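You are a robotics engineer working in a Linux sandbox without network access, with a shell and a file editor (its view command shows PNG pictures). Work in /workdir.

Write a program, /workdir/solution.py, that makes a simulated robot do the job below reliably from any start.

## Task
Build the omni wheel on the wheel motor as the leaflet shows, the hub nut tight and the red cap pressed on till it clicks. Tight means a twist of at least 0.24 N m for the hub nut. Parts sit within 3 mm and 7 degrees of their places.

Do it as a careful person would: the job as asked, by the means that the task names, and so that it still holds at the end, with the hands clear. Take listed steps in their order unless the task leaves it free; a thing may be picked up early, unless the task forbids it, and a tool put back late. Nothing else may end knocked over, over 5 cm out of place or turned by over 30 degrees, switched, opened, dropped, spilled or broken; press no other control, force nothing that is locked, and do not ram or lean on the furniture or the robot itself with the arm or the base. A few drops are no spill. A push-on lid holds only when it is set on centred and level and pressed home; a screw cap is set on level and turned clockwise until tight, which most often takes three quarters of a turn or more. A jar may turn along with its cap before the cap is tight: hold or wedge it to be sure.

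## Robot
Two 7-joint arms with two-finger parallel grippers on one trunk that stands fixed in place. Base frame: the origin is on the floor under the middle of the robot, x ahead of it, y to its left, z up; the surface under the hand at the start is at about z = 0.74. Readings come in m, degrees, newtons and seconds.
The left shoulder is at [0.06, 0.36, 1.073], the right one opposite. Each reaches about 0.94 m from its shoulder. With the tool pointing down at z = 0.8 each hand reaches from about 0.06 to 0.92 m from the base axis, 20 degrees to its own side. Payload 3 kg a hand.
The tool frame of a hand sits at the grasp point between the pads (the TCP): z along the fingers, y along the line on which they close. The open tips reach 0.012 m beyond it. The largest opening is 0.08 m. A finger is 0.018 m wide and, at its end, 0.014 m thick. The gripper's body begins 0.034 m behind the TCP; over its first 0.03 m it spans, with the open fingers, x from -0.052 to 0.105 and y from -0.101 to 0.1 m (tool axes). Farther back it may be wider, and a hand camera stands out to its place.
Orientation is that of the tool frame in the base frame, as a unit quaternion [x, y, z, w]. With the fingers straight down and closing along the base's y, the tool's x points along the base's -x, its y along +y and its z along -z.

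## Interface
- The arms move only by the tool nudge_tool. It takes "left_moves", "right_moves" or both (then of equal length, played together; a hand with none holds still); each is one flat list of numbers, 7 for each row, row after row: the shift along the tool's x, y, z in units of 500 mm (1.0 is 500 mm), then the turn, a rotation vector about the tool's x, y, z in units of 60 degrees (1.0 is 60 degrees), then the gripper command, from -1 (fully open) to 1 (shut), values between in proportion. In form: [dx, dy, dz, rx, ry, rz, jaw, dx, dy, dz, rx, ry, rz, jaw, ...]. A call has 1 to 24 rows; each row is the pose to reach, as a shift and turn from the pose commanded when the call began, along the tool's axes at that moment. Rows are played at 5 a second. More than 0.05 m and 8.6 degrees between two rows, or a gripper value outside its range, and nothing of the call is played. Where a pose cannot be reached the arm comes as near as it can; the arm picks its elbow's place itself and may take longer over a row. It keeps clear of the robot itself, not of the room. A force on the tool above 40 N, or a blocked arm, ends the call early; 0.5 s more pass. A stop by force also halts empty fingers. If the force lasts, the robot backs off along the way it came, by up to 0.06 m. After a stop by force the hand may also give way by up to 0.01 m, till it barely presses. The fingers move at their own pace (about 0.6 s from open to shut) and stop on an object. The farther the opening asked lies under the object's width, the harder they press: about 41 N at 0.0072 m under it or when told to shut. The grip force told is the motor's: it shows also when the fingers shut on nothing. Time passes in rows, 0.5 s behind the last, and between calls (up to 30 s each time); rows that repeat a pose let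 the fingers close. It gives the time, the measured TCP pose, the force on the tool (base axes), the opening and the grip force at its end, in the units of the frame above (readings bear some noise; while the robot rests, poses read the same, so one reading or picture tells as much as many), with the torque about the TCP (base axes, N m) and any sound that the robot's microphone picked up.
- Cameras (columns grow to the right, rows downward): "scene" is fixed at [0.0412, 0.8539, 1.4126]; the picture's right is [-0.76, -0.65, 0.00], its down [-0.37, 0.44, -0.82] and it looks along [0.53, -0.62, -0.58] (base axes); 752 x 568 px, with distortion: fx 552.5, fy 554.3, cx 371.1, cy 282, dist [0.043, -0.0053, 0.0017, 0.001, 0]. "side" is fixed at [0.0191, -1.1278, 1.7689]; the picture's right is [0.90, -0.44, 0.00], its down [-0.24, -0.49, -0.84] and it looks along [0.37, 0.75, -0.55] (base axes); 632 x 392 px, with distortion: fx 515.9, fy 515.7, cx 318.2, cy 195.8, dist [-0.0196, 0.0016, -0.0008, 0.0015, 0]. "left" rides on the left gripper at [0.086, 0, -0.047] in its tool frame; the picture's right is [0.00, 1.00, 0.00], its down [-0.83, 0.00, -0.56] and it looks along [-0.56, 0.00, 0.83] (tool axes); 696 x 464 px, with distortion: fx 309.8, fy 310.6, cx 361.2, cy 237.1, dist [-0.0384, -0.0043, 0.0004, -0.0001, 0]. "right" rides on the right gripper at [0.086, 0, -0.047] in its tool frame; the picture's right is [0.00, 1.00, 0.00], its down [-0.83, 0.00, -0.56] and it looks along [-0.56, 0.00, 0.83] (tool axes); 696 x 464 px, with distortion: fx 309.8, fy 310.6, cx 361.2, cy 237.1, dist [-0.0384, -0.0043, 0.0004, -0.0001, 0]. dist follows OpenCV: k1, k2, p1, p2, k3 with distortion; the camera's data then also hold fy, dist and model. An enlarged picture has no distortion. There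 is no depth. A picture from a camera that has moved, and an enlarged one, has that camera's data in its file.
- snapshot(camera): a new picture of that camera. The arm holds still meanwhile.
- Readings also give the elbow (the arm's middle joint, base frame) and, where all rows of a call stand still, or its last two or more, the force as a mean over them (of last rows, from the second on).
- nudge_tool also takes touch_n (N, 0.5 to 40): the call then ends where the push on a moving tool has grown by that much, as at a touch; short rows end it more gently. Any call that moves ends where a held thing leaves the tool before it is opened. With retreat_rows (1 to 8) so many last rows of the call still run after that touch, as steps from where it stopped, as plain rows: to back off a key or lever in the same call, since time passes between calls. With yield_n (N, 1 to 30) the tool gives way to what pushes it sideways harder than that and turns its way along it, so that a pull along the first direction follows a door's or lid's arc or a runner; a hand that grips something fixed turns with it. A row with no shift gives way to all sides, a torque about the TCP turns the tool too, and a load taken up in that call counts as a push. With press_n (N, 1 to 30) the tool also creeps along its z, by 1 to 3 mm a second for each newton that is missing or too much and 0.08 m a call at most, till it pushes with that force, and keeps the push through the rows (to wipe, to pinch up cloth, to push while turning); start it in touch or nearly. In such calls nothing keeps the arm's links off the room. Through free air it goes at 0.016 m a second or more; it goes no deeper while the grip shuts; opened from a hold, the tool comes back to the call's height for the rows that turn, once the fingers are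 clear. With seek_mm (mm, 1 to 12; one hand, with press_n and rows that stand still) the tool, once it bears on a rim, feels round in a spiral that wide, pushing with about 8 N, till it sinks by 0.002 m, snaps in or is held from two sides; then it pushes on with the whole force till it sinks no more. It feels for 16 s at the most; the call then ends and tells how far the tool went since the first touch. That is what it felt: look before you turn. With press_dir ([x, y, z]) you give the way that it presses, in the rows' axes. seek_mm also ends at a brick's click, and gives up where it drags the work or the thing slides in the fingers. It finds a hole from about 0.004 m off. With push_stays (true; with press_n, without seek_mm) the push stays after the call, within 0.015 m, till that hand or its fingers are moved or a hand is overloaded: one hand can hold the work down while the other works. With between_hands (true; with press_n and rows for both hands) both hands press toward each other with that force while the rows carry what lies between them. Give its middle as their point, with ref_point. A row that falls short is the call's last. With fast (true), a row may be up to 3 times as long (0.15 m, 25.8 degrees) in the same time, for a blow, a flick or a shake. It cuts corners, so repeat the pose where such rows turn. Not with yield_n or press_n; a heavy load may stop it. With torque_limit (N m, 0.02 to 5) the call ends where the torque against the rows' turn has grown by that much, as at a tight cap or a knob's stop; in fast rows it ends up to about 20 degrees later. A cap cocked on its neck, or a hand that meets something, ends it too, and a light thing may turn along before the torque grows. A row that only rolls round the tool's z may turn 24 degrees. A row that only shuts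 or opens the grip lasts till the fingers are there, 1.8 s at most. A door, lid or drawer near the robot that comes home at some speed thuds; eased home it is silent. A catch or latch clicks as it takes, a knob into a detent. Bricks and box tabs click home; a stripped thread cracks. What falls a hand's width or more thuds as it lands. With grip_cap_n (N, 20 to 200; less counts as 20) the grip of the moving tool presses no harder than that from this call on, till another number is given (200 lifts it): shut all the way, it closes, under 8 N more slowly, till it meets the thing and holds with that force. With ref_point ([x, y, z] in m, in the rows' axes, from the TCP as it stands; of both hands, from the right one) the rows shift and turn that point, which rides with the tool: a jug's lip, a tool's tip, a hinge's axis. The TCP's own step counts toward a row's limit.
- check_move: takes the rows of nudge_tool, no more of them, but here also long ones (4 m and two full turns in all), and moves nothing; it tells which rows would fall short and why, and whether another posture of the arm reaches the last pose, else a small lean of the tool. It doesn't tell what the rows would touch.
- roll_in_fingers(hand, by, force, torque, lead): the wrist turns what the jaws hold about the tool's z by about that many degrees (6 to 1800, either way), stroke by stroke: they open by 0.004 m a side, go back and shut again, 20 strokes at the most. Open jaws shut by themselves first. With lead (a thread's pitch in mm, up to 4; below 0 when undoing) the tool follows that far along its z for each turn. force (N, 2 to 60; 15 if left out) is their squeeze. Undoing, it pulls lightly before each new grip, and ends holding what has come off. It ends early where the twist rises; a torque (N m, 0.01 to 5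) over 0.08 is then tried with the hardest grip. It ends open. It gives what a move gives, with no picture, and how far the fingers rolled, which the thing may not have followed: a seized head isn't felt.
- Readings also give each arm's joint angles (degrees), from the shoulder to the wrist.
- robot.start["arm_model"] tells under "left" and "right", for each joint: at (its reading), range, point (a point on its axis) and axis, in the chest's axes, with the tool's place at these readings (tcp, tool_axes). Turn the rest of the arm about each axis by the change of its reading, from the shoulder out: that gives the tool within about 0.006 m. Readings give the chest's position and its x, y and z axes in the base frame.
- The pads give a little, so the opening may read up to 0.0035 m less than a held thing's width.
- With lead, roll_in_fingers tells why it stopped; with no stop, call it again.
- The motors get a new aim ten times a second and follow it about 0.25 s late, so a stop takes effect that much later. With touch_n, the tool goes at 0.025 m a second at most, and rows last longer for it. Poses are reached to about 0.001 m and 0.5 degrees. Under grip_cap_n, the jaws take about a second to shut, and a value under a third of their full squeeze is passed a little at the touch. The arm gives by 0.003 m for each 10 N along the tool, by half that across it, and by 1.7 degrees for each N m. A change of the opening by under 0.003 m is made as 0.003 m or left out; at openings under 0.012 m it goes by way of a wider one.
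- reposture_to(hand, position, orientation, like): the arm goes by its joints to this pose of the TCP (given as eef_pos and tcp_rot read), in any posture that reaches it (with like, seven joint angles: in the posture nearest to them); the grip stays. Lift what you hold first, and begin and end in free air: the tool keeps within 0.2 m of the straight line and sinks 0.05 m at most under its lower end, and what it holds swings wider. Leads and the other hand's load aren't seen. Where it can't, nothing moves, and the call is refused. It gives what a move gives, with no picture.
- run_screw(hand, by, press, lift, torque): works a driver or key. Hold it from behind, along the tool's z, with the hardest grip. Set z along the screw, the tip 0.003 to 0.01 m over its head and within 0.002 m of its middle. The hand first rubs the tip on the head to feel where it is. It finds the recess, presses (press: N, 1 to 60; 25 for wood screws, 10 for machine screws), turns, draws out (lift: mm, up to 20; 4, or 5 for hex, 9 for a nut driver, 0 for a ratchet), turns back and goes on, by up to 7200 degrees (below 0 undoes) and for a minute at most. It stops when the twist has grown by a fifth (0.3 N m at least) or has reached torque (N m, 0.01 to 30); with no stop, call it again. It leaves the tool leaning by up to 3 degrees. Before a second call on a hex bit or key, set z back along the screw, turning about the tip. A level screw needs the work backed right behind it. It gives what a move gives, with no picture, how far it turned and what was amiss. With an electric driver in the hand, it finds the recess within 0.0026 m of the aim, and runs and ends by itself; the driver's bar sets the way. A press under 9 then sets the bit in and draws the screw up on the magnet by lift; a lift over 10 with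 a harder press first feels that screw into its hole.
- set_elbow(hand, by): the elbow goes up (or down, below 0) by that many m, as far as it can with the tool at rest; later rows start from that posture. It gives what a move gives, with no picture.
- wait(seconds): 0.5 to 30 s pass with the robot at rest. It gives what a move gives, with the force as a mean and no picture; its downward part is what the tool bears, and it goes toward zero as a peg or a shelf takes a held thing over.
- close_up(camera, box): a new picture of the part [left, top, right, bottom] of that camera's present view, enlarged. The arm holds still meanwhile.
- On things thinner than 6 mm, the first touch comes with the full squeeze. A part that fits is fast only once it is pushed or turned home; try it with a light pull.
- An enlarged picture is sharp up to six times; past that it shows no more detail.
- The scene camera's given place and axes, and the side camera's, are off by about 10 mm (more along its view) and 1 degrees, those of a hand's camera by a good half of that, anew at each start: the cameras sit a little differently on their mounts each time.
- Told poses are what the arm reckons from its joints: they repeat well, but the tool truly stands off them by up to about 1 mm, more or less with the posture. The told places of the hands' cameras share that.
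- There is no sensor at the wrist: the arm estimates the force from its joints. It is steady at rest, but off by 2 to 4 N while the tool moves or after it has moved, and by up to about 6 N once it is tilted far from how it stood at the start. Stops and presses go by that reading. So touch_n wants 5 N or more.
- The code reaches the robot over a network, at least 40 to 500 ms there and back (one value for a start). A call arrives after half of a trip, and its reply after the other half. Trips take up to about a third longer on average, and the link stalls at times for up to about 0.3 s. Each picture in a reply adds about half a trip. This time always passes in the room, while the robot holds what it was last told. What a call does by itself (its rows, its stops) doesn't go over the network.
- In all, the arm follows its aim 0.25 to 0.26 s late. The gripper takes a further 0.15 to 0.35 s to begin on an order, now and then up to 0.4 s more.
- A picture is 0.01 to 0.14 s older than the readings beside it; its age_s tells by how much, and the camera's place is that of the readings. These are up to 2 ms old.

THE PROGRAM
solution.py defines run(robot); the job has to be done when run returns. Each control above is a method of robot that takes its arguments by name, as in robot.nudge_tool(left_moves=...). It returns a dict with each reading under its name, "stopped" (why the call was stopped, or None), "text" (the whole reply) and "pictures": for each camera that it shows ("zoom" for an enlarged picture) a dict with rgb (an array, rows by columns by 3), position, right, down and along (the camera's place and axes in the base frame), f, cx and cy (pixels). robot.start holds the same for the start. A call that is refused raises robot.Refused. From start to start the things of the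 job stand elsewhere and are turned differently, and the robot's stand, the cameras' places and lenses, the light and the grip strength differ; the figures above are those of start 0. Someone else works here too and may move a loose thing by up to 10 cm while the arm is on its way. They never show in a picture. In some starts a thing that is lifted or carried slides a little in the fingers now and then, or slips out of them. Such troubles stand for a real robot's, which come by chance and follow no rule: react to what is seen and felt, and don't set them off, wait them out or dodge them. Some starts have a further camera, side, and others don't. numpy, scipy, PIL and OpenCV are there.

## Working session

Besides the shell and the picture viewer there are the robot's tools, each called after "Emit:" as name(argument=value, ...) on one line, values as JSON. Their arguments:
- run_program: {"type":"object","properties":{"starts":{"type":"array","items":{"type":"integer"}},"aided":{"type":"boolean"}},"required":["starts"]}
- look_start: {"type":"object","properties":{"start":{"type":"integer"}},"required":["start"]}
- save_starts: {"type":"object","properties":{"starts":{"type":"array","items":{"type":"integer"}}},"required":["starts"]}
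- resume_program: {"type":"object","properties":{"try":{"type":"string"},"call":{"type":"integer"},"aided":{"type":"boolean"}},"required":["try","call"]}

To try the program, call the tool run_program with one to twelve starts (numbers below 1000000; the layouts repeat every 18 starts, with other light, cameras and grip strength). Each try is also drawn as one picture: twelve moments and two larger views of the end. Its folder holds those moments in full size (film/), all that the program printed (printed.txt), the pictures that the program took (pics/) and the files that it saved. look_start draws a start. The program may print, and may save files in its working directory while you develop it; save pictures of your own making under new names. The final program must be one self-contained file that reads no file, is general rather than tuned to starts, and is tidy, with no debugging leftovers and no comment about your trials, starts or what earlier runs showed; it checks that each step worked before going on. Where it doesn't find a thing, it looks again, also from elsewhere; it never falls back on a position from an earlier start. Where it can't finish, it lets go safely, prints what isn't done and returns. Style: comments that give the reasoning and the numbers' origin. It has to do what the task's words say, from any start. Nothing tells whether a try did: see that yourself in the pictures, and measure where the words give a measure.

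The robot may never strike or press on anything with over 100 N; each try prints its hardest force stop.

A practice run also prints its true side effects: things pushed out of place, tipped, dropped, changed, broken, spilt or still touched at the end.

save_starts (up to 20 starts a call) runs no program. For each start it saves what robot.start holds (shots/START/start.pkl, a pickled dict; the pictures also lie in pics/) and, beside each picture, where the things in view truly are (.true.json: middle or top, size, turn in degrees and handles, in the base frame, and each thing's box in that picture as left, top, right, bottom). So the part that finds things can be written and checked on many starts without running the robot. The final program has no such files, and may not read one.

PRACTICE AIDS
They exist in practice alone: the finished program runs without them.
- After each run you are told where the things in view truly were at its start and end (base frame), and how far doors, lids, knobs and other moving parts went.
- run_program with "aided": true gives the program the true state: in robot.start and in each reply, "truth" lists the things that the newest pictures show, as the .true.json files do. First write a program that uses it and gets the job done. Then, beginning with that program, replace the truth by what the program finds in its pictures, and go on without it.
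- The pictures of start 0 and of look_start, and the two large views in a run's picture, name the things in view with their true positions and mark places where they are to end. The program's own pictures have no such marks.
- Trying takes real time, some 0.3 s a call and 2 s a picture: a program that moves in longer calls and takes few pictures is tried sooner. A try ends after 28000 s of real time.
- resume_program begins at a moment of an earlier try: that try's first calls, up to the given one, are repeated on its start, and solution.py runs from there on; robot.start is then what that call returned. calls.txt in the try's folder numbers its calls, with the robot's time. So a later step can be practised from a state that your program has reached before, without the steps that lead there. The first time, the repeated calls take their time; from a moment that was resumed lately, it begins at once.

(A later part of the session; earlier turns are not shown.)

```bash
cd /workdir; cat src/f_arm.py; cat src/h_plan.py
```

```text
# --------------------------------------------------------------------------
# The arms
# --------------------------------------------------------------------------

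FINGERS_DOWN = turn("y", 180)  # the camera is then on the robot's side
WIDE_OPEN = 0.08
ROW_SHIFT, ROW_TURN = 0.04, 8.0  # a little under the 0.05 m and 8.6 degrees that a row may have
ROWS_A_CALL = 24
GIVE = 0.5 * MM  # how far the told pose runs ahead of a pressing hand, for each newton


class Trouble(Exception):
    """A step did not go as planned; the text says what was seen or felt."""


class GiveUp(Exception):
    """Trying again won't help."""


def hand_pose(at, yaw=0.0, pitch=0.0, roll=0.0):
    """Fingers down and turned by yaw. A pitch over 0 leans the wrist away from the camera's side."""
    return shift(*at) @ turn("z", yaw) @ turn("x", roll) @ turn("y", pitch) @ FINGERS_DOWN


def lean_and_yaw(T):
    """A tool pose as a lean (rotation vector) of a hand that points down with some yaw."""
    axis = np.cross(-UP, T[:3, 2])
    lean = unit(axis) * np.arctan2(np.linalg.norm(axis), -T[2, 2])
    return lean, heading(-Rotation.from_rotvec(-lean).apply(T[:3, 0].copy()))


class Joints:
    """An arm's kinematics, for many postures at once."""

    def __init__(self, model, chest):
        self.rest = np.radians(model["at"])
        self.low, self.high = np.radians(model["range"]).T
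        self.points = carry(chest, model["point"])
        self.axes = unit(np.array(model["axis"]) @ chest[:3, :3].T)
        axes = Rotation.from_matrix(np.array(model["tool_axes"]).T).as_matrix()
        self.tool = chest @ pose(axes, model["tcp"])

    def forward(self, q):
        """Tool poses and Jacobians."""
        T = np.tile(np.eye(4), (len(q), 1, 1))
        points, axes = [], []
        for point, axis, angle in zip(self.points, self.axes, (q - self.rest).T):
            points.append(T[:, :3, :3] @ point + T[:, :3, 3])
            axes.append(T[:, :3, :3] @ axis)
            hinge = np.tile(np.eye(4), (len(q), 1, 1))
            hinge[:, :3, :3] = Rotation.from_rotvec(angle[:, None] * axis).as_matrix()
            hinge[:, :3, 3] = point - hinge[:, :3, :3] @ point
            T = T @ hinge
        T, points, axes = T @ self.tool, np.stack(points, 1), np.stack(axes, 1)
        jacobian = np.concatenate([np.cross(axes, T[:, None, :3, 3] - points), axes], 2)
        return T, jacobian.transpose(0, 2, 1)

    def solve(self, goals, q):
        """Postures for the tool poses, by least joint motion from q, and their strain.

        A strain of 0 is easy. It grows near a joint's end, near a stretched or
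        lined-up posture, and steeply where the pose is missed."""
        weights = np.array([1, 1, 1, 0.3, 0.3, 0.3])  # a radian counts like 0.3 m
        for _ in range(25):
            q = np.clip(q, self.low, self.high)
            T, jacobian = self.forward(q)
            twist = Rotation.from_matrix(goals[:, :3, :3] @ T[:, :3, :3].transpose(0, 2, 1)).as_rotvec()
            miss = np.c_[goals[:, :3, 3] - T[:, :3, 3], twist] * weights
            room = np.degrees(np.minimum(q - self.low, self.high - q))
            jacobian = jacobian * weights[:, None]
            eased = jacobian.transpose(0, 2, 1) * np.clip(room / 40, 0.1, 1)[:, :, None] ** 2
            q = q + (eased @ np.linalg.solve(jacobian @ eased + 1e-4 * np.eye(6), miss[:, :, None]))[:, :, 0].clip(-0.2, 0.2)
        agility = np.linalg.svd(jacobian, compute_uv=False)[:, -1]
        return q, ((np.clip(1 - room / 20, 0, 1) ** 2).sum(1) + np.clip(1 - agility / 0.09, 0, 1) ** 2
                   + np.linalg.norm(miss, axis=1) / 0.004)


class Arm:
    """One arm: its last readings, and the pose it was told, from which a call's rows count."""

    def __init__(self, robot, side):
        self.robot, self.side = robot, side
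        self.outward = 1 if side == "left" else -1
        chest = pose(np.array(robot.start["chest axes"]).T, robot.start["chest position"])
        self.joints = Joints(robot.start["arm_model"][side], chest)
        self.shoulder = self.joints.points[0]
        self.heard = ""
        self.read(robot.start)
        self.aim, self.jaw = self.tool, self.opening
        self.lens = dict(robot.start["pictures"][side])
        self.picture_size = np.array(self.lens.pop("rgb").shape[1::-1])
        self.mount = CAMERA_MOUNT  # the camera's pose in the tool frame, till it is measured
        self.load, self.hold = None, None  # the part in the fingers, and its pose in the tool frame

    def read(self, reply):
        def value(name):
            return np.array(reply[f"{self.side}_{name}"], float)

        self.tool = pose(Rotation.from_quat(value("tcp_rot")).as_matrix(), value("eef_pos"))
        self.force, self.moment = value("contact_force"), value("moment")
        self.opening, self.squeeze = float(value("opening")), float(value("gripper_force"))
        self.angles = np.radians(value("joint angles"))
        self.heard += str(reply.get("heard", ""))

    def bearing(self, point):
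        return heading(np.asarray(point) - self.shoulder)

    def wound_yaw(self, T):
        """Lean and yaw, the yaw within the one turn that the wrist's last joint covers."""
        lean, yaw = lean_and_yaw(T)
        middle = self.bearing(T[:3, 3] - 0.2 * T[:3, 2]) - 45 * self.outward
        return lean, middle + wrapped(yaw - middle)

    def between(self, A, B, fractions):
        """Poses on the straight way from A to B, turning the way round that the wrist allows."""
        (lean_a, yaw_a), (lean_b, yaw_b) = self.wound_yaw(A), self.wound_yaw(B)
        t = np.asarray(fractions)[:, None]
        poses = np.tile(np.eye(4), (len(t), 1, 1))
        yaws = Rotation.from_rotvec(np.radians(yaw_a + t * (yaw_b - yaw_a)) * UP)
        poses[:, :3, :3] = (Rotation.from_rotvec(lean_a + t * (lean_b - lean_a)) * yaws).as_matrix()
        poses = poses @ FINGERS_DOWN
        poses[:, :3, 3] = A[:3, 3] + t * (B[:3, 3] - A[:3, 3])
        return poses

    def rows_between(self, A, B, step=ROW_SHIFT):
        (lean_a, yaw_a), (lean_b, yaw_b) = self.wound_yaw(A), self.wound_yaw(B)
        tip, spin = np.degrees(np.linalg.norm(lean_b - lean_a)), abs(yaw_b - yaw_a)
        count = int(max(apart(A, B)[0] / step, np.hypot(tip, spin + 0.4 * tip) / ROW_TURN)) + 1
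        return list(self.between(A, B, np.arange(1, count + 1) / count))

    def postures(self, poses):
        """Joint angles and strain for each pose, sought from the plain posture with the elbow up."""
        plain = [[-self.outward * self.bearing(T[:3, 3]), 30, 0, 100, 0, 50,
                  self.outward * (self.wound_yaw(T)[1] - self.bearing(T[:3, 3]))] for T in poses]
        return self.joints.solve(np.array(poses), np.radians(plain))

    def moves(self, poses, jaws):
        rows, spin = [], np.zeros(3)
        for T, jaw in zip(poses, jaws):
            step = step_between(np.eye(4), inv(self.aim) @ T)
            # Past half a turn, the rotation vector has to grow on and not jump to the other side.
            spin = min(step[3:], step[3:] - 2 * np.pi * unit(step[3:]), key=lambda v: np.linalg.norm(v - spin))
            rows += [*(step[:3] / 0.5), *(np.degrees(spin) / 60), np.clip(1 - 2 * jaw / WIDE_OPEN, -1, 1)]
        return {f"{self.side}_moves": [float(number) for number in rows]}

    def out_of_reach(self, route):
        """The robot's own verdict: the first pose of the route that it can't get to, or None."""
        each = ROWS_A_CALL // len(route)
        poses = [T for A, B in zip([self.aim, *route], route)
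                 for T in self.between(A, B, np.arange(1, each + 1) / each)]
        try:
            verdict = self.robot.check_move(**self.moves(poses, [self.jaw] * len(poses)))["text"]
        except self.robot.Refused:
            return route[-1]
        short = re.search(r"fall short: row (\d+)", verdict)
        if short:
            note("  short", verdict[:5], verdict[verdict.find("("):][:150])
        return route[(int(short[1]) - 1) // each] if short else None

    def play(self, poses, jaws=None, **options):
        """Play rows, in as many calls as it takes. Gives why the robot stopped, or None."""
        jaws = [self.jaw] * len(poses) if jaws is None else jaws
        for first in range(0, len(poses), ROWS_A_CALL):
            rows = slice(first, first + ROWS_A_CALL)
            reply = self.robot.nudge_tool(**self.moves(poses[rows], jaws[rows]), **options)
            self.read(reply)
            self.aim, self.jaw = poses[rows][-1], jaws[rows][-1]
            distance, angle = apart(self.aim, self.tool)
            if reply["stopped"] or "press_n" in options or distance > 0.01 or angle > 3:
                self.aim = self.tool
                return reply["stopped"] or (None if "press_n" in options else "the arm fell short")
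            if np.linalg.norm(self.force) < 6:  # in free air the readings correct the reckoned aim
                self.aim = nudged(self.aim, (0.3 if distance < 1.5 * MM else 1) * step_between(self.aim, self.tool))
        return None

    def go(self, *route, jaw=None, step=ROW_SHIFT):
        """Through free air, from pose to pose."""
        self.jaw = self.jaw if jaw is None else jaw
        rows = []
        for A, B in zip([self.aim, *route], route):
            rows += rows[-1:] + self.rows_between(A, B, step)  # a corner's row comes twice, or it is cut
        stopped = self.play(rows)
        if stopped:
            raise Trouble(f"the {self.side} arm stopped on its way: {stopped}")

    def home_in(self, T, **options):
        """A short move that counts from where the hand is, so it makes up for the arm's lag."""
        self.aim = self.tool
        return self.play(self.rows_between(self.aim, T, 0.006), **options)

    def feel_down(self, T, touch=8):
        """Down to T and up to 4 mm past it, slowly at the end, till it touches. Gives the height over T."""
        self.aim, near = self.tool, raised(T, min(4 * MM, self.tool[2, 3] - T[2, 3]))
        rows = self.rows_between(self.aim, near, 5 * MM) + self.rows_between(near, raised(T, -4 * MM), 1.4 * MM)
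        self.play(rows, touch_n=touch)
        return self.tool[2, 3] - T[2, 3]

    def press_down(self, force, rows, **options):
        """Press while the rows play, then take the load off again."""
        down = [float(number) for number in self.aim[:3, :3].T @ -UP]
        self.play(rows, press_n=force, press_dir=down, **options)
        note("  pressed", (step_between(rows[-1], self.tool)[:3] / MM).round(1), self.force)
        self.play([raised(self.aim, GIVE * max(self.force[2], 0))])
        self.aim = self.tool

    def roll(self, **options):
        """Turn what is between the fingers, stroke by stroke. Gives why the robot stopped, or None."""
        reply = self.robot.roll_in_fingers(hand=self.side, **options)
        self.read(reply)
        self.aim, self.jaw = self.tool, self.opening
        return reply["stopped"]

    def straighten(self):
        """Go back to the plain posture where the elbow has wandered round. Wants much free air."""
        plain = self.postures([self.aim])[0][0]
        if np.degrees(np.abs(self.angles - plain)).max() > 70:
            note("straighten", self.side, np.degrees(self.angles).round())
            with suppress(self.robot.Refused):
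                self.read(self.robot.reposture_to(
                    hand=self.side, position=self.aim[:3, 3].tolist(), like=np.degrees(plain).tolist(),
                    orientation=Rotation.from_matrix(self.aim[:3, :3]).as_quat().tolist()))
                self.aim = self.tool
            note("  now", np.degrees(self.angles).round())

    def set_jaw(self, opening, **options):
        self.play([self.aim] * 2, [opening] * 2, **options)

    def rest(self, seconds=0.5):
        self.read(self.robot.wait(seconds=seconds))

    def looking_at(self, point, distance, yaw, pitch=0.0, roll=0.0):
        """The tool pose that has the point in the middle of the picture."""
        T = hand_pose((0, 0, 0), yaw, pitch, roll)
        return shift(*(point - carry(T @ self.mount, [0, 0, distance]))) @ T

    def picture(self, points=None):
        """A picture from this hand: the whole view, or the part round the points, enlarged."""
        if points is None:
            picture = self.robot.snapshot(camera=self.side)["pictures"][self.side]
        else:
            lens, size = self.lens, self.picture_size
            local = carry(inv(self.tool @ self.mount), points)
            flat = (local[:, :2] / local[:, 2:].clip(0.01)).clip(-1.5, 1.5)
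            flat *= 1 + lens["dist"][0] * (flat ** 2).sum(1, keepdims=True)
            pixels = (flat * lens["f"] + [lens["cx"], lens["cy"]]).clip(0, size)
            half = size * np.clip((np.ptp(pixels, axis=0) / size).max(), 1 / 6, 0.98) / 2  # sharp up to six times
            middle = ((pixels.min(0) + pixels.max(0)) / 2).clip(half, size - half)
            box = [int(edge) for edge in (*(middle - half), *(middle + half))]
            picture = self.robot.close_up(camera=self.side, box=box)["pictures"]["zoom"]
        view = View(picture)
        # The picture tells the hand's axes with one more digit than the readings do.
        self.tool = pose((view.camera @ inv(CAMERA_MOUNT))[:3, :3], self.tool[:3, 3])
        view.camera = self.tool @ self.mount
        view.blinds = [(finger_solids(self.opening), self.tool)]
        return view


def ball(centre, radius):
    """A few points that span a ball, to say what a picture should show."""
    return np.asarray(centre) + radius * np.r_[np.eye(3), -np.eye(3)]


# --------------------------------------------------------------------------
# Choosing the hand and the grip
# --------------------------------------------------------------------------

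@dataclass
class Grip:
    tool: np.ndarray  # in the part's frame
    width: float
    opening: float
    cost: float = 0.0
    builds: bool = True  # if not, it only serves to shift the part to a handier place


def tips_at(frame, pitch=0.0):
    """The tool pose whose lowest finger corner is level with the frame's origin, the pads over it."""
    sin, cos = np.sin(np.radians(pitch)), np.cos(np.radians(pitch))
    return frame @ hand_pose((3 * MM * sin, 0, FINGERTIP * cos + 8.8 * MM * abs(sin)), pitch=pitch)


def grips_for(kind):
    """At a pitch over 54 degrees the hand's plug box would meet the bench, under -24 its camera."""
    level = inv(LYING)
    if kind == "roller":
        # By the rubber's end faces, just above the pins. The palm then lies along the wheel's rim,
        # clear of the shaft, and the fingers centre the roller in its gap.
        by_ends = level @ shift(z=2.8 * MM) @ turn("z", 90)
        return ([Grip(tips_at(by_ends, pitch), 36 * MM, 46 * MM, abs(pitch) / 40, pitch == 0) for pitch in (0, -20, 30, 50)]
                + [Grip(tips_at(level @ shift(z=low * MM), pitch), 22 * MM, 29 * MM, abs(pitch) / 40 + (low + 7) / 8, False)
                   for pitch in (0, -20, 30, 50) for low in (-7, -3)])
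    if kind == "dowel":
        # The hand leans, or its palm would come down on the shaft.
        return ([Grip(tips_at(shift(side * 4.8 * MM, 0, (DOWEL_HALF - 19) * MM), side * 16), 8 * MM, 26 * MM, cost)
                 for side, cost in ((1, 0), (-1, 0.8))]
                + [Grip(tips_at(level @ shift(along * MM, 0, -3.3 * MM), pitch), 8 * MM, 20 * MM, 1.5, pitch > 0)
                   for along, pitch in ((DOWEL_HALF - 10, 50), (0, 0), (DOWEL_HALF - 3, 0), (3 - DOWEL_HALF, 0))]
                # By its ends, where it has rolled against something.
                + [Grip(tips_at(level @ turn("z", 90) @ shift(side * 5.5 * MM, 0, -3.3 * MM)), 2 * DOWEL_HALF * MM,
                        (2 * DOWEL_HALF + 8) * MM, 2.5, False) for side in (-1, 1)])
    if kind in PLATE_HEIGHT:
        # By a spoke's neck, the hub on the camera's side: the shaft then rises in front of the palm.
        # The finger has to fit between hub (radius 29) and head (46); a leaning one reaches farther.
        thin, top = kind == "orange plate", PLATE_HEIGHT[kind]
        holds = [(38.4, 0.6 if thin else top - 10.5, yaw, 0) for yaw in (0, 180)]
        holds.append((41, 0.6, 0, 20) if thin else (39.4, top - 6, 0, 25))
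        return [Grip(tips_at(turn("z", FIRST_SPOKE[kind] + spoke) @ shift(out * MM, 0, low * MM) @ turn("z", yaw), pitch),
                     9 * MM, 15 * MM, pitch / 20, yaw == 0) for spoke in (0, 60, 120) for out, low, yaw, pitch in holds]
    low, width = {"spacer": 1.5, "nut": 1.5, "cap": 4}[kind], RING_WIDTH[kind] * MM
    # The grip at -40 degrees is for a part that lies on its side.
    return [Grip(tips_at(shift(-3 * MM * (pitch == -40), 0, low * MM), pitch), width, width + 14 * MM, abs(pitch) / 40)
            for pitch in (0, 12, 25, 40, 51, -18, -40)]


def symmetries(kind):
    """The turns after which the part looks the same."""
    if kind == "roller":
        return [np.eye(4), turn("x", 180)]
    spins = [turn("z", yaw) for yaw in range(0, 360, 180 if kind in PLATE_HEIGHT else 15)]
    if kind in ("dowel", "spacer"):
        return spins + [shift(z=RING_HEIGHT.get(kind, 0) * MM) @ turn("x", 180) @ spin for spin in spins]
    return spins


def alike(kind, A, B):
    """Whether two poses of a part are the same within what the cameras can tell."""
    distance = np.linalg.norm(carry(A, middle_of(kind)) - carry(B, middle_of(kind)))
    angle = min(apart(A @ S, B)[1] if kind in PLATE_HEIGHT else angle_between((A @ S)[:3, 2], B[:3, 2])
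                for S in symmetries(kind))
    return distance < 2.5 * MM and angle < (1.8 if kind in PLATE_HEIGHT else 4)


def vacant(places, things):
    return [T for T in places if all(np.linalg.norm(T[:3, 3] - thing.at) > 0.012 for thing in things)]


@dataclass
class Plan:
    arm: Arm
    part: Thing
    grip: Grip
    pick: np.ndarray  # the tool's pose in the part's frame, with the symmetry that suits
    goal: np.ndarray  # the pose that the part, as gripped, is to get
    cost: float


def backed_off(T, distance):
    """As straight up as the pads' plane allows."""
    return shift(*(distance * unit(UP - T[2, 1] * T[:3, 1]))) @ T


def crowding(bench, T, opening, cloud):
    """The cost of a hand coming down to T: infinite where it would touch, 0 with a centimetre to spare."""
    if T[2, 2] > -0.45 or abs(T[2, 1]) > 0.75:
        return np.inf
    solids = finger_solids(opening, 0)
    above_tips = cloud[cloud[:, 2] > carry(T, solids.corners)[:, 2].min() + 2 * MM]
    fingers = bench.clearance(solids, backed_off(T, 2 * MM), above_tips, 2 * MM)
    if fingers < 0.3 * MM:
        return np.inf
    body = min(bench.clearance(HAND_BODY, backed_off(T, height), cloud, 0.012) for height in (0, 0.025, 0.05, 0.08))
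    if body < 2.5 * MM:
        return np.inf
    return (1 - body / 0.012) ** 2 + (1 - fingers / (2 * MM)) ** 2 + abs(T[2, 1])


def in_line_with_shaft(bench, T):
    """The hand's camera can't tell a dowel from the shaft behind it, nor see one behind the shaft."""
    return abs(carry(inv(T), bench.motor.at)[1]) < 9 * MM


def reach_costs(arm, poses):
    """What it costs the arm to be at each pose, and how far its wrist is wound there."""
    strain = arm.postures(poses)[1]
    wound = np.array([arm.wound_yaw(T)[1] - arm.bearing(T[:3, 3]) + 45 * arm.outward for T in poses]) / 200
    return np.where(strain < 1.6, 1.5 * strain + 0.3 * wound ** 2, np.inf), wound


def options(bench, parts, goals, building=True):
    """All ways for either hand to bring one of the parts to one of the goals, the easiest first."""
    kind, plans = parts[0].kind, []
    clouds = {part: bench.cloud(part) for part in parts}
    for grip in grips_for(kind):
        if building and not grip.builds:
            continue
        picks = [(crowding(bench, part.pose @ S @ grip.tool, grip.opening, clouds[part]), part, S @ grip.tool)
                 for part in parts for S in symmetries(kind)]
        picks = [pick for pick in picks if pick[0] < np.inf]
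        places = [(crowding(bench, goal @ S @ grip.tool, grip.width + 5 * MM, clouds[parts[0]])
                   + (kind == "dowel" and in_line_with_shaft(bench, goal @ S @ grip.tool)), goal @ S)
                  for goal in goals for S in symmetries(kind) if picks]
        places = [place for place in places if place[0] < np.inf]
        for arm in bench.arms if places else []:
            starts = zip(picks, *reach_costs(arm, [part.pose @ pick for _, part, pick in picks]))
            ends = list(zip(places, *reach_costs(arm, [goal @ grip.tool for _, goal in places])))
            for (first, part, pick), reach, wound in starts:
                # Each hand takes from its own end of the rack, which leaves the other what it can reach.
                # But rollers near the motor go first, since the growing wheel shuts them in.
                first += (grip.cost + reach + 0.4 * (arm not in bench.unparked) + 1.5 * np.linalg.norm(part.at - arm.shoulder)
                          - 40 * (part.holder is not None) * max(0.19 - np.linalg.norm(part.at - bench.motor.at), 0))
                plans += [Plan(arm, part, grip, pick, goal, first + second + there + 0.3 * abs(wound - wound_there))
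                          for (second, goal), there, wound_there in ends if first + there < np.inf]
    return sorted(plans, key=lambda plan: plan.cost)


def first_in_reach(bench, plans):
    """The first of the plans that the robot itself agrees to, or None."""
    for _ in range(12):
        if not plans:
            break
        plan = plans[0]
        pick, place = plan.part.pose @ plan.pick, plan.goal @ plan.grip.tool
        missed = bench.out_of_reach(plan.arm, [raised(pick, 0.12), pick, raised(pick, 0.16), raised(place, 0.1), place])
        if missed is None:
            note("plan", plan.part.kind, plan.arm.side, f"cost {plan.cost:.2f} of {len(plans)}",
                 *(f"{lean_and_yaw(T)[1]:.0f}/{angle_between(T[:3, 2], -UP):.0f}" for T in (pick, place)))
            return plan
        plans = [other for other in plans if other.arm is not plan.arm or not any(
            np.linalg.norm((T - missed)[:2, 3]) < 0.03 and np.linalg.norm((T - missed)[:3, :3]) < 0.4
            for T in (other.part.pose @ other.pick, other.goal @ other.grip.tool))]
    return None
```

```bash
cd /workdir; cat src/g_bench.py
```

```text
# --------------------------------------------------------------------------
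# The bench: what stands where, and how the hands get about
# --------------------------------------------------------------------------

KIT = ("block", "rack", *PLATE_HEIGHT, *RING_HEIGHT)
ON_BENCH = leeway([10, 10, 1.5], [0.3, 0.3, 10])
FOUND = 0.5  # edge support from which a fit is believed
ROUND_WHEEL = 0.115  # the wheel's radius, half a roller's length, and room to cut corners


@dataclass(eq=False)
class Thing:
    kind: str
    pose: np.ndarray
    holder: "Thing" = None  # the rack, block or motor that it sits on

    @property
    def shape(self):
        return SHAPES[self.kind]

    @property
    def at(self):
        return self.pose[:3, 3]


def filled(kind):
    """The thing's shape; of a rack or block, the edges that show whether it is full or not."""
    shape = Shape().add(SHAPES[kind], np.eye(4))
    part, places = CONTENTS.get(kind, (None, []))
    for place in places:
        shape.add(SHAPES[part], place, edges=False)
    return shape


def span(shape, T, margin):
    """Points that a picture has to show to have the shape in it, with a margin."""
    return (carry(T, shape.corners)[:, None] + ball(np.zeros(3), margin)).reshape(-1, 3)


class Bench:
    def __init__(self, robot):
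        self.robot = robot
        self.arms = [Arm(robot, "left"), Arm(robot, "right")]
        self.z = 0.74  # as the task gives it, till the motor's foot is measured
        self.things = []
        self.motor = None
        self.hues = {}  # of the bench top, for each hand's camera
        self.unparked = list(self.arms)

    def loose(self, kind):
        return [thing for thing in self.things if thing.kind == kind and thing.holder is not self.motor]

    def on(self, holder):
        return [thing for thing in self.things if thing.holder is holder]

    def blinds(self, *but):
        return [(thing.shape, thing.pose) for thing in self.things if thing not in but]

    def cloud(self, *but):
        return np.concatenate([np.zeros((0, 3))] + [carry(T, shape.cloud) for shape, T in self.blinds(*but)])

    def move(self, thing, T):
        """Note a new pose; what sits on the thing goes along."""
        change = T @ inv(thing.pose)
        for each in (thing, *self.on(thing)):
            each.pose = change @ each.pose

    def forget(self, thing):
        self.things = [each for each in self.things if thing not in (each, each.holder)]

    def clearance(self, shape, T, cloud, most=0.03):
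        """How far the shape at T keeps from the cloud and the bench top, up to `most`."""
        local = carry(inv(T), cloud)
        near = ((local > shape.corners.min(0) - most) & (local < shape.corners.max(0) + most)).all(1)
        return min(shape.distance(local[near]).min(initial=most), carry(T, shape.corners)[:, 2].min() - self.z)

    # ---- getting about

    def detour(self, arm, A, B):
        """Corners that take a part round the wheel, not across it, where a fall would spoil the work."""
        fractions = np.linspace(0, 1, 60)
        line = (arm.between(A, B, fractions)[:, :3, 3] - self.motor.at) * [1, 1, 0]
        radii = np.linalg.norm(line, axis=1)
        if min(radii[0], radii[-1]) < 0.045:  # to or from the hub: one corner, where the height may change
            near = fractions[radii < ROUND_WHEEL + 2 * np.linalg.norm(arm.hold[:3, 3])]
            return list(arm.between(A, B, [t for t in near[[0, -1]] if 0 < t < 1] or [0]))
        if radii.min() > ROUND_WHEEL:
            return []
        first, last = (heading(point) for point in line[radii <= ROUND_WHEEL][[0, -1]])
        short = wrapped(last - first)
        for arc in (short, short - 360 * np.sign(short)):
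            angles = first + np.linspace(0, arc, int(abs(arc) / 50) + 2)
            corners = [carry(turn("z", angle), [ROUND_WHEEL, 0, 0]) for angle in angles]
            covered = np.cumsum(np.linalg.norm(np.diff([line[0], *corners], axis=0), axis=1) + MM)
            poses = arm.between(A, B, covered / covered[-1])
            poses[:, :2, 3] = (self.motor.at + corners)[:, :2]
            if arm.postures(poses)[1].max() < 1.2:
                return list(poses)
        return []

    def route(self, arm, goal, direct=False):
        """Up, across and down, no higher than it takes to pass everything by 2 cm."""
        cloud = self.cloud()
        hand = Shape().add(HAND_BODY, np.eye(4), False).add(finger_solids(arm.opening), np.eye(4), False)
        if arm.load:
            low, high = arm.load.shape.corners.min(0) / MM, arm.load.shape.corners.max(0) / MM
            hand.box(*np.c_[low, high].ravel(), frame=arm.hold)
        corners = [arm.aim, *(self.detour(arm, arm.aim, goal) if arm.load and not direct else []), goal]
        lowest, levels = min(arm.aim[2, 3], goal[2, 3]), []
        corners[1:-1] = [raised(T, lowest - T[2, 3]) for T in corners[1:-1]]
        for leg in zip(corners, corners[1:]):
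            for z in lowest + np.arange(0, 0.35, 0.01):
                A, B = (no_lower_than(z, T) for T in leg)
                if all(self.clearance(hand, T, cloud) > 0.02 for T in [A, *arm.rows_between(A, B, 0.02)][::-1]):
                    break
            levels.append(z)
        route = corners[:1]
        for k in range(len(levels)):
            z = min(max(levels[:k + 1]), max(levels[k:]))  # no dips between two high legs
            route += [no_lower_than(z, T) for T in corners[k:k + 2]]
        return [B for A, B in zip(route, route[1:] + [goal]) if not np.allclose(A, B, atol=1e-4)] or [goal]

    def make_room(self, arm):
        for other in self.unparked:
            if other is not arm:
                self.park(other)

    def out_of_reach(self, arm, route):
        self.make_room(arm)
        return arm.out_of_reach(route)

    def travel(self, arm, goal, jaw=None):
        for attempt in range(3):
            if attempt == 2:  # from there the arm sets out in a plain posture
                self.park(arm)
            route = self.route(arm, goal, direct=attempt > 0)
            if self.out_of_reach(arm, route) is None:
                self.unparked = [arm]
                return arm.go(*route, jaw=jaw)
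        raise Trouble(f"the {arm.side} arm can't get there")

    def park(self, arm):
        """Beside its own shoulder, out of the other arm's way and high above the bench."""
        rest = hand_pose((arm.shoulder[0] + 0.3, arm.shoulder[1] + 0.19 * arm.outward, self.z + 0.36), 20 * arm.outward)
        arm.go(*self.route(arm, rest))
        arm.straighten()
        self.unparked = [other for other in self.unparked if other is not arm]

    def look_at(self, point, distance, yaws=range(0, 360, 45), arms=None, dislike=lambda eye: 0):
        """Bring a hand's camera to an easy pose that looks down on the point. Gives that arm, or None."""
        cloud, choices = self.cloud(), []
        for arm in arms or self.arms:
            poses = [arm.looking_at(point, distance * farther, arm.bearing(point) + yaw, pitch)
                     for yaw in yaws for pitch in (-15, 0, 20) for farther in (1, 1.4)]
            for T, strain in zip(poses, arm.postures(poses)[1]):
                if strain < 1 and self.clearance(HAND_BODY, T, cloud, 0.07) > 0.06:
                    eye = (T @ arm.mount)[:3, 3]
                    choices.append((strain + apart(arm.tool, T)[1] / 400 + angle_between(eye - point, UP) / 100 + dislike(eye)
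                                    + 2 * np.linalg.norm(eye - point) / distance + np.linalg.norm(point - arm.shoulder)
                                    + 0.1 * (arm not in self.unparked), arm, T))
        for _, arm, T in sorted(choices, key=lambda choice: choice[0])[:6]:
            if self.out_of_reach(arm, self.route(arm, T)) is None:
                self.unparked = [arm]
                arm.go(*self.route(arm, T), jaw=None if arm.load else WIDE_OPEN)
                return arm
        return None

    # ---- finding things

    def overview(self, arm):
        """The hand camera's whole view, and its hues against the bench top's."""
        view = arm.picture()
        hues = hue_picture(view)
        if arm not in self.hues:
            self.hues[arm] = bench_hue(view, self.z)
        return view, hues - self.hues[arm]

    def spot(self, arm, kind, view, hues, spread=ON_BENCH):
        """Enlarge the likeliest patches till the thing's edges fit one. Gives the thing or None."""
        shape = filled(kind)
        view.blinds, own = view.blinds + self.blinds(), view.blinds
        guesses = candidates(kind, view, hues, self.z)
        view.blinds = own
        for merit, rough in guesses[:3]:
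            if merit < 0.6 * guesses[0][0] or merit < (0.15 if kind in PLATE_HEIGHT else 0.4):
                break
            if view.sees(carry(rough, shape.cloud), self.blinds()).mean() < 0.8:
                continue
            zoom = arm.picture(span(shape, rough, 0.015))
            T, support = pin_down(kind, shape, rough, zoom, 0.025, spread, self.blinds())
            note("spot", kind, f"merit {merit:.2f} support {support:.2f}", T, see=(zoom, [(shape, T)]))
            if support > FOUND:
                thing = Thing(kind, T)
                self.things.append(thing)
                if kind in CONTENTS:
                    view.tone = tone_picture(CONTENTS[kind][0], view, hues)
                    self.count_contents(thing, view, zoom)
                return thing
        return None

    def count_contents(self, holder, view, zoom):
        """By edges and by tone, as an empty rack's rails look much like a roller's ends."""
        kind, places = CONTENTS[holder.kind]
        for place in places:
            T, support = fit(SHAPES[kind], holder.pose @ place, [zoom], leeway([0.5] * 3, [1] * 3), self.blinds(), MM)
            note("  holds", kind, f"{support:.2f} {view.tone_at(carry(T, SHAPES[kind].core)).mean():.2f}")
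            if support * view.tone_at(carry(T, SHAPES[kind].core)).mean() > 0.3:
                self.things.append(Thing(kind, holder.pose @ place, holder))

    def survey(self, kinds, about=None):
        """Look for these things, first round a point and then all over the bench. Gives those not found."""
        kinds = list(kinds)
        points = [self.motor.at + (x, y, 0) for x in (0, 0.15, -0.2) for y in (-0.2, 0.25, 0)]
        if about is not None:
            points = [np.r_[about[:2], self.z]] + sorted(points, key=lambda point: np.linalg.norm(point - about))
        for point in points:
            arm = self.look_at(point, 0.45) if kinds else None
            if arm:
                view, hues = self.overview(arm)
                kinds = [kind for kind in kinds if not self.spot(arm, kind, view, hues)]
        return kinds

    def locate(self, kind, about, hunches=()):
        """Look for a part that fell near a point, then farther and farther off. Gives its pose or None."""
        about, shape, eyes = np.r_[about[:2], self.z], SHAPES[kind], []
        others = [np.array([x, y, self.z]) for x in (0.42, 0.72) for y in np.arange(-0.45, 0.7, 0.25)]
        for point in [about] * 3 + sorted(others, key=lambda point: np.linalg.norm(point - about)):
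            arm = self.look_at(point, 0.36, dislike=lambda new: 2 * any(np.linalg.norm(new - eye) < 0.16 for eye in eyes))
            if not arm:
                continue
            view, hues = self.overview(arm)
            view, looks = without_edges_of(self.blinds(), view), []
            view.tone = tone_picture(kind, view, hues) * self.novelty(kind, view)
            eyes.append(view.eye)
            for rough in chain(hunches if point is about else (), self.sightings(kind, point, view)):
                zoom = self.enlarge(arm, kind, rough)
                T, support = examine(kind, rough, [zoom], self.blinds())
                tone = view.tone_at(carry(T, shape.core)).mean()
                note("  look", kind, f"{support:.2f} {tone:.2f}", T, see=(zoom, [(shape, T)]))
                looks.append((support * min(tone / 0.6, 1), rough, T, zoom))
                if looks[-1][0] > 0.7:
                    break
            for support, rough, T, zoom in sorted(looks, key=lambda look: -look[0])[:2]:
                T = self.second_look(kind, rough, T, zoom) if support > 0.3 else None
                if T is not None and (any(alike(kind, T, hunch) for hunch in hunches) or self.can_rest(kind, T)):
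                    return T
        return None

    def novelty(self, kind, view):
        """Weights for the pixels: the leaflet's drawings look like parts, and grey things like grey ones."""
        weights = np.ones(view.size[::-1], np.float32)
        for thing in sorted(self.things, key=lambda thing: thing.kind == "leaflet"):
            pixels, depth = view.project(span(thing.shape, thing.pose, 0.008 * (thing.kind == "leaflet")))
            if depth.max() > 0.03:
                weight = 0 if thing.kind == "leaflet" else 1 if kind in HUES else 0.75
                cv2.fillConvexPoly(weights, cv2.convexHull(np.int32(pixels.clip(-1e6, 1e6))), weight)
        return weights

    def second_look(self, kind, rough, T, first):
        """A picture from another side gives the depth and sorts out chance likenesses. Gives the pose or None."""
        ray = unit(T[:3, 3] - first.eye)
        T = shift(*ray * (ray @ (rough - T)[:3, 3]) / 2) @ T
        arm = self.look_at(T[:3, 3], 0.26, dislike=lambda eye: (
            2 * (angle_between(T[:3, 3] - eye, ray) < 20) + 3 * self.hidden(kind, T, eye)))
        if not arm:
            return None
        second = self.enlarge(arm, kind, T)
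        T, support = examine(kind, T, [first, second], self.blinds())
        note("  second", kind, f"{support:.2f}", T, self.can_rest(kind, T), see=(second, [(SHAPES[kind], T)]))
        # A dowel's two straight lines are easily mimicked.
        return T if support > (0.5 if kind == "dowel" else 0.38) else None

    def gaps(self, points):
        """How far each point is from the bench top and the known things."""
        return np.min([points[:, 2] - self.z, *(shape.distance(carry(inv(T), points)) for shape, T in self.blinds())], axis=0)

    def can_rest(self, kind, T):
        """A real part neither floats nor sticks in another thing, nor is it one that is known."""
        return (-4 * MM < self.gaps(carry(T, SHAPES[kind].cloud)).min() < 5 * MM
                and len(vacant([T], [thing for thing in self.things if thing.kind == kind])) > 0)

    def hidden(self, kind, T, eye):
        """The share of a part that other things hide from this eye."""
        points = carry(T, SHAPES[kind].cloud[::8])
        return np.any([shape.hides(carry(inv(B), points), carry(inv(B), eye)) for shape, B in self.blinds()], axis=0).mean()

    def enlarge(self, arm, kind, T):
        radius = np.linalg.norm(SHAPES[kind].corners, axis=1).max()
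        return without_edges_of(self.blinds(), arm.picture(ball(T[:3, 3], radius + 0.022)))

    def sightings(self, kind, point, view, most=4):
        """Rough poses of the part round the point, on the bench or on top of something, the likeliest first."""
        shape, middle, small = SHAPES[kind], middle_of(kind), kind not in PLATE_HEIGHT
        grid = (2.5 if small else 5) * MM
        guesses = [shift(*point - carry(T, middle)) @ T for rest, period in rests(kind)
                   for T in attitudes(kind, rest, period, 1.3 * grid, [30])]
        heights = [carry(rest, middle)[2] for rest, _ in rests(kind)]
        layers = min(heights) + np.arange(0, SHAFT_TOP * MM, 8 * MM)
        middles = (point + disc_of_shifts(0.2, grid)[:, None] + layers[:, None] * UP).reshape(-1, 3)
        if small:
            middles = middles[view.tone_at(middles) > 0.3]
            gaps = self.gaps(middles)
            middles = middles[(gaps < max(heights) + 8 * MM) & (gaps > min(heights) - 5 * MM)]
            round_about = ball(np.zeros(3), min(heights) / 2)
            middles = middles[np.mean([view.sees(middles + step, self.blinds()) for step in round_about], axis=0) > 0.6]
        else:
            middles = middles[view.tone_at(middles[:, None] + shape.core - middle).mean(1) > 0.4]
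            middles = middles[self.gaps(middles) < 0.04]
        merits = sweep(shape, guesses, middles - point, grid, [view])
        for _ in range(most):
            if merits.any():
                guess, best = np.unravel_index(merits.argmax(), merits.shape)
                yield shift(*middles[best] - point) @ guesses[guess]
                merits[:, np.linalg.norm(np.cross(middles - view.eye, unit(middles[best] - view.eye)), axis=1) < 0.018] = 0

    def free_spots(self, part):
        """A few places on bare bench, well clear of the wheel and handy for both arms."""
        handy = np.array([0.45, 0.0, self.z])
        radius, cloud, spots = np.linalg.norm(part.shape.corners, axis=1).max(), self.cloud(part), []
        for sideways in (0.05, 0.35, -0.3):
            arm = self.look_at(handy + (0.03, sideways, 0), 0.45, yaws=(-45, 0, 45)) if len(spots) < 2 else None
            if not arm:
                continue
            view, hues = self.overview(arm)
            bare = likeness(hues, BENCH_HUE)
            for spot in sorted(handy + disc_of_shifts(0.55, 0.02), key=lambda spot: np.linalg.norm(spot - handy)):
                patch = spot + disc_of_shifts(radius + 0.04, 0.008)
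                if (0.38 < spot[0] < 0.7 and np.linalg.norm(spot - self.motor.at) > 0.17 + radius
                        and all(np.linalg.norm(spot - other) > 0.07 for other in (part.at, *spots))
                        and np.linalg.norm((cloud - spot)[:, :2], axis=1).min() > radius + 0.045
                        and view.sees(patch).all() and sample(bare, view.project(patch)[0][None]).min() > 0.4):
                    spots.append(spot)
        return spots[:4]

    def find_motor_and_leaflet(self):
        """From high up near the robot, where nothing on the bench can be in the way."""
        leaflet, unknown_mount = None, leeway([20, 20, 10], [1, 1, 10])
        for sideways in (0.2, 0.05, 0.4):
            for arm in self.arms:
                self.travel(arm, hand_pose((0.42, sideways * arm.outward, self.z + 0.4), pitch=4), WIDE_OPEN)
                view, hues = self.overview(arm)
                self.motor = self.motor or self.spot(arm, "motor", view, hues, unknown_mount)
                if self.motor and not leaflet:
                    guesses = [shift(*self.motor.at) @ shift(0.2) @ turn("z", yaw) for yaw in range(-30, 31, 3)]
                    T, support = search(SHAPES["leaflet"], guesses, disc_of_shifts(0.3, 8 * MM), 8 * MM, [view],
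                                        unknown_mount)
                    note("leaflet", f"{support:.2f}", T)
                    if support > 0.8:
                        self.things.append(Thing("leaflet", T))
                        return
        if not self.motor:
            raise Trouble("the motor is not to be seen")

    def calibrate(self, arm):
        """Measure how the camera sits on the hand: the motor tells which way is up, the fingers the rest."""
        for yaws in ([0], [-45], [45]):
            if not self.look_at(self.motor.at + 0.06 * UP, 0.3, yaws, arms=[arm]):
                continue
            arm.rest()
            motor_view = arm.picture(span(self.motor.shape, self.motor.pose, 0.025))
            finger_view = arm.picture(carry(arm.tool, [[0, -0.07, 0], [0, 0.07, 0]]))
            motor, support = pin_down("motor", self.motor.shape, self.motor.pose, motor_view, 0.035,
                                      leeway([20, 20, 10], [1, 1, 10]))
            level = nudged(np.eye(4), np.r_[0, 0, 0, np.cross(motor[:3, 2], UP)])
            camera = pose(level[:3, :3] @ motor_view.camera[:3, :3], motor_view.eye)
            finger_view.camera, finger_view.blinds = camera, []
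            ray = unit(arm.tool[:3, 3] - finger_view.eye)
            across = np.array([camera[:3, 0], np.cross(ray, camera[:3, 0])])
            tool, finger_support = search(finger_edges(arm.opening),
                                          [shift(*(ray * depth * MM)) @ arm.tool for depth in range(-20, 21, 2)],
                                          disc_of_shifts(0.02, MM, across), MM, [finger_view],
                                          leeway([10] * 3, [0.01, 0.01, 1]), keep=5)
            note("calibrate", arm.side, f"{support:.2f} {finger_support:.2f}",
                 see=(finger_view, [(finger_edges(arm.opening), tool)]))
            if min(support, finger_support) > 0.65:
                arm.mount = inv(tool) @ camera
                motor = arm.tool @ arm.mount @ inv(motor_view.camera) @ motor
                self.motor.pose = shift(*motor[:3, 3]) @ turn("z", heading(motor[:3, 0]))
                self.z = motor[2, 3]
                note("  mount", (step_between(CAMERA_MOUNT, arm.mount) * [1e3, 1e3, 1e3, 57, 57, 57]).round(2), motor)
                return
        raise Trouble(f"the {arm.side} camera can't be measured in")
```

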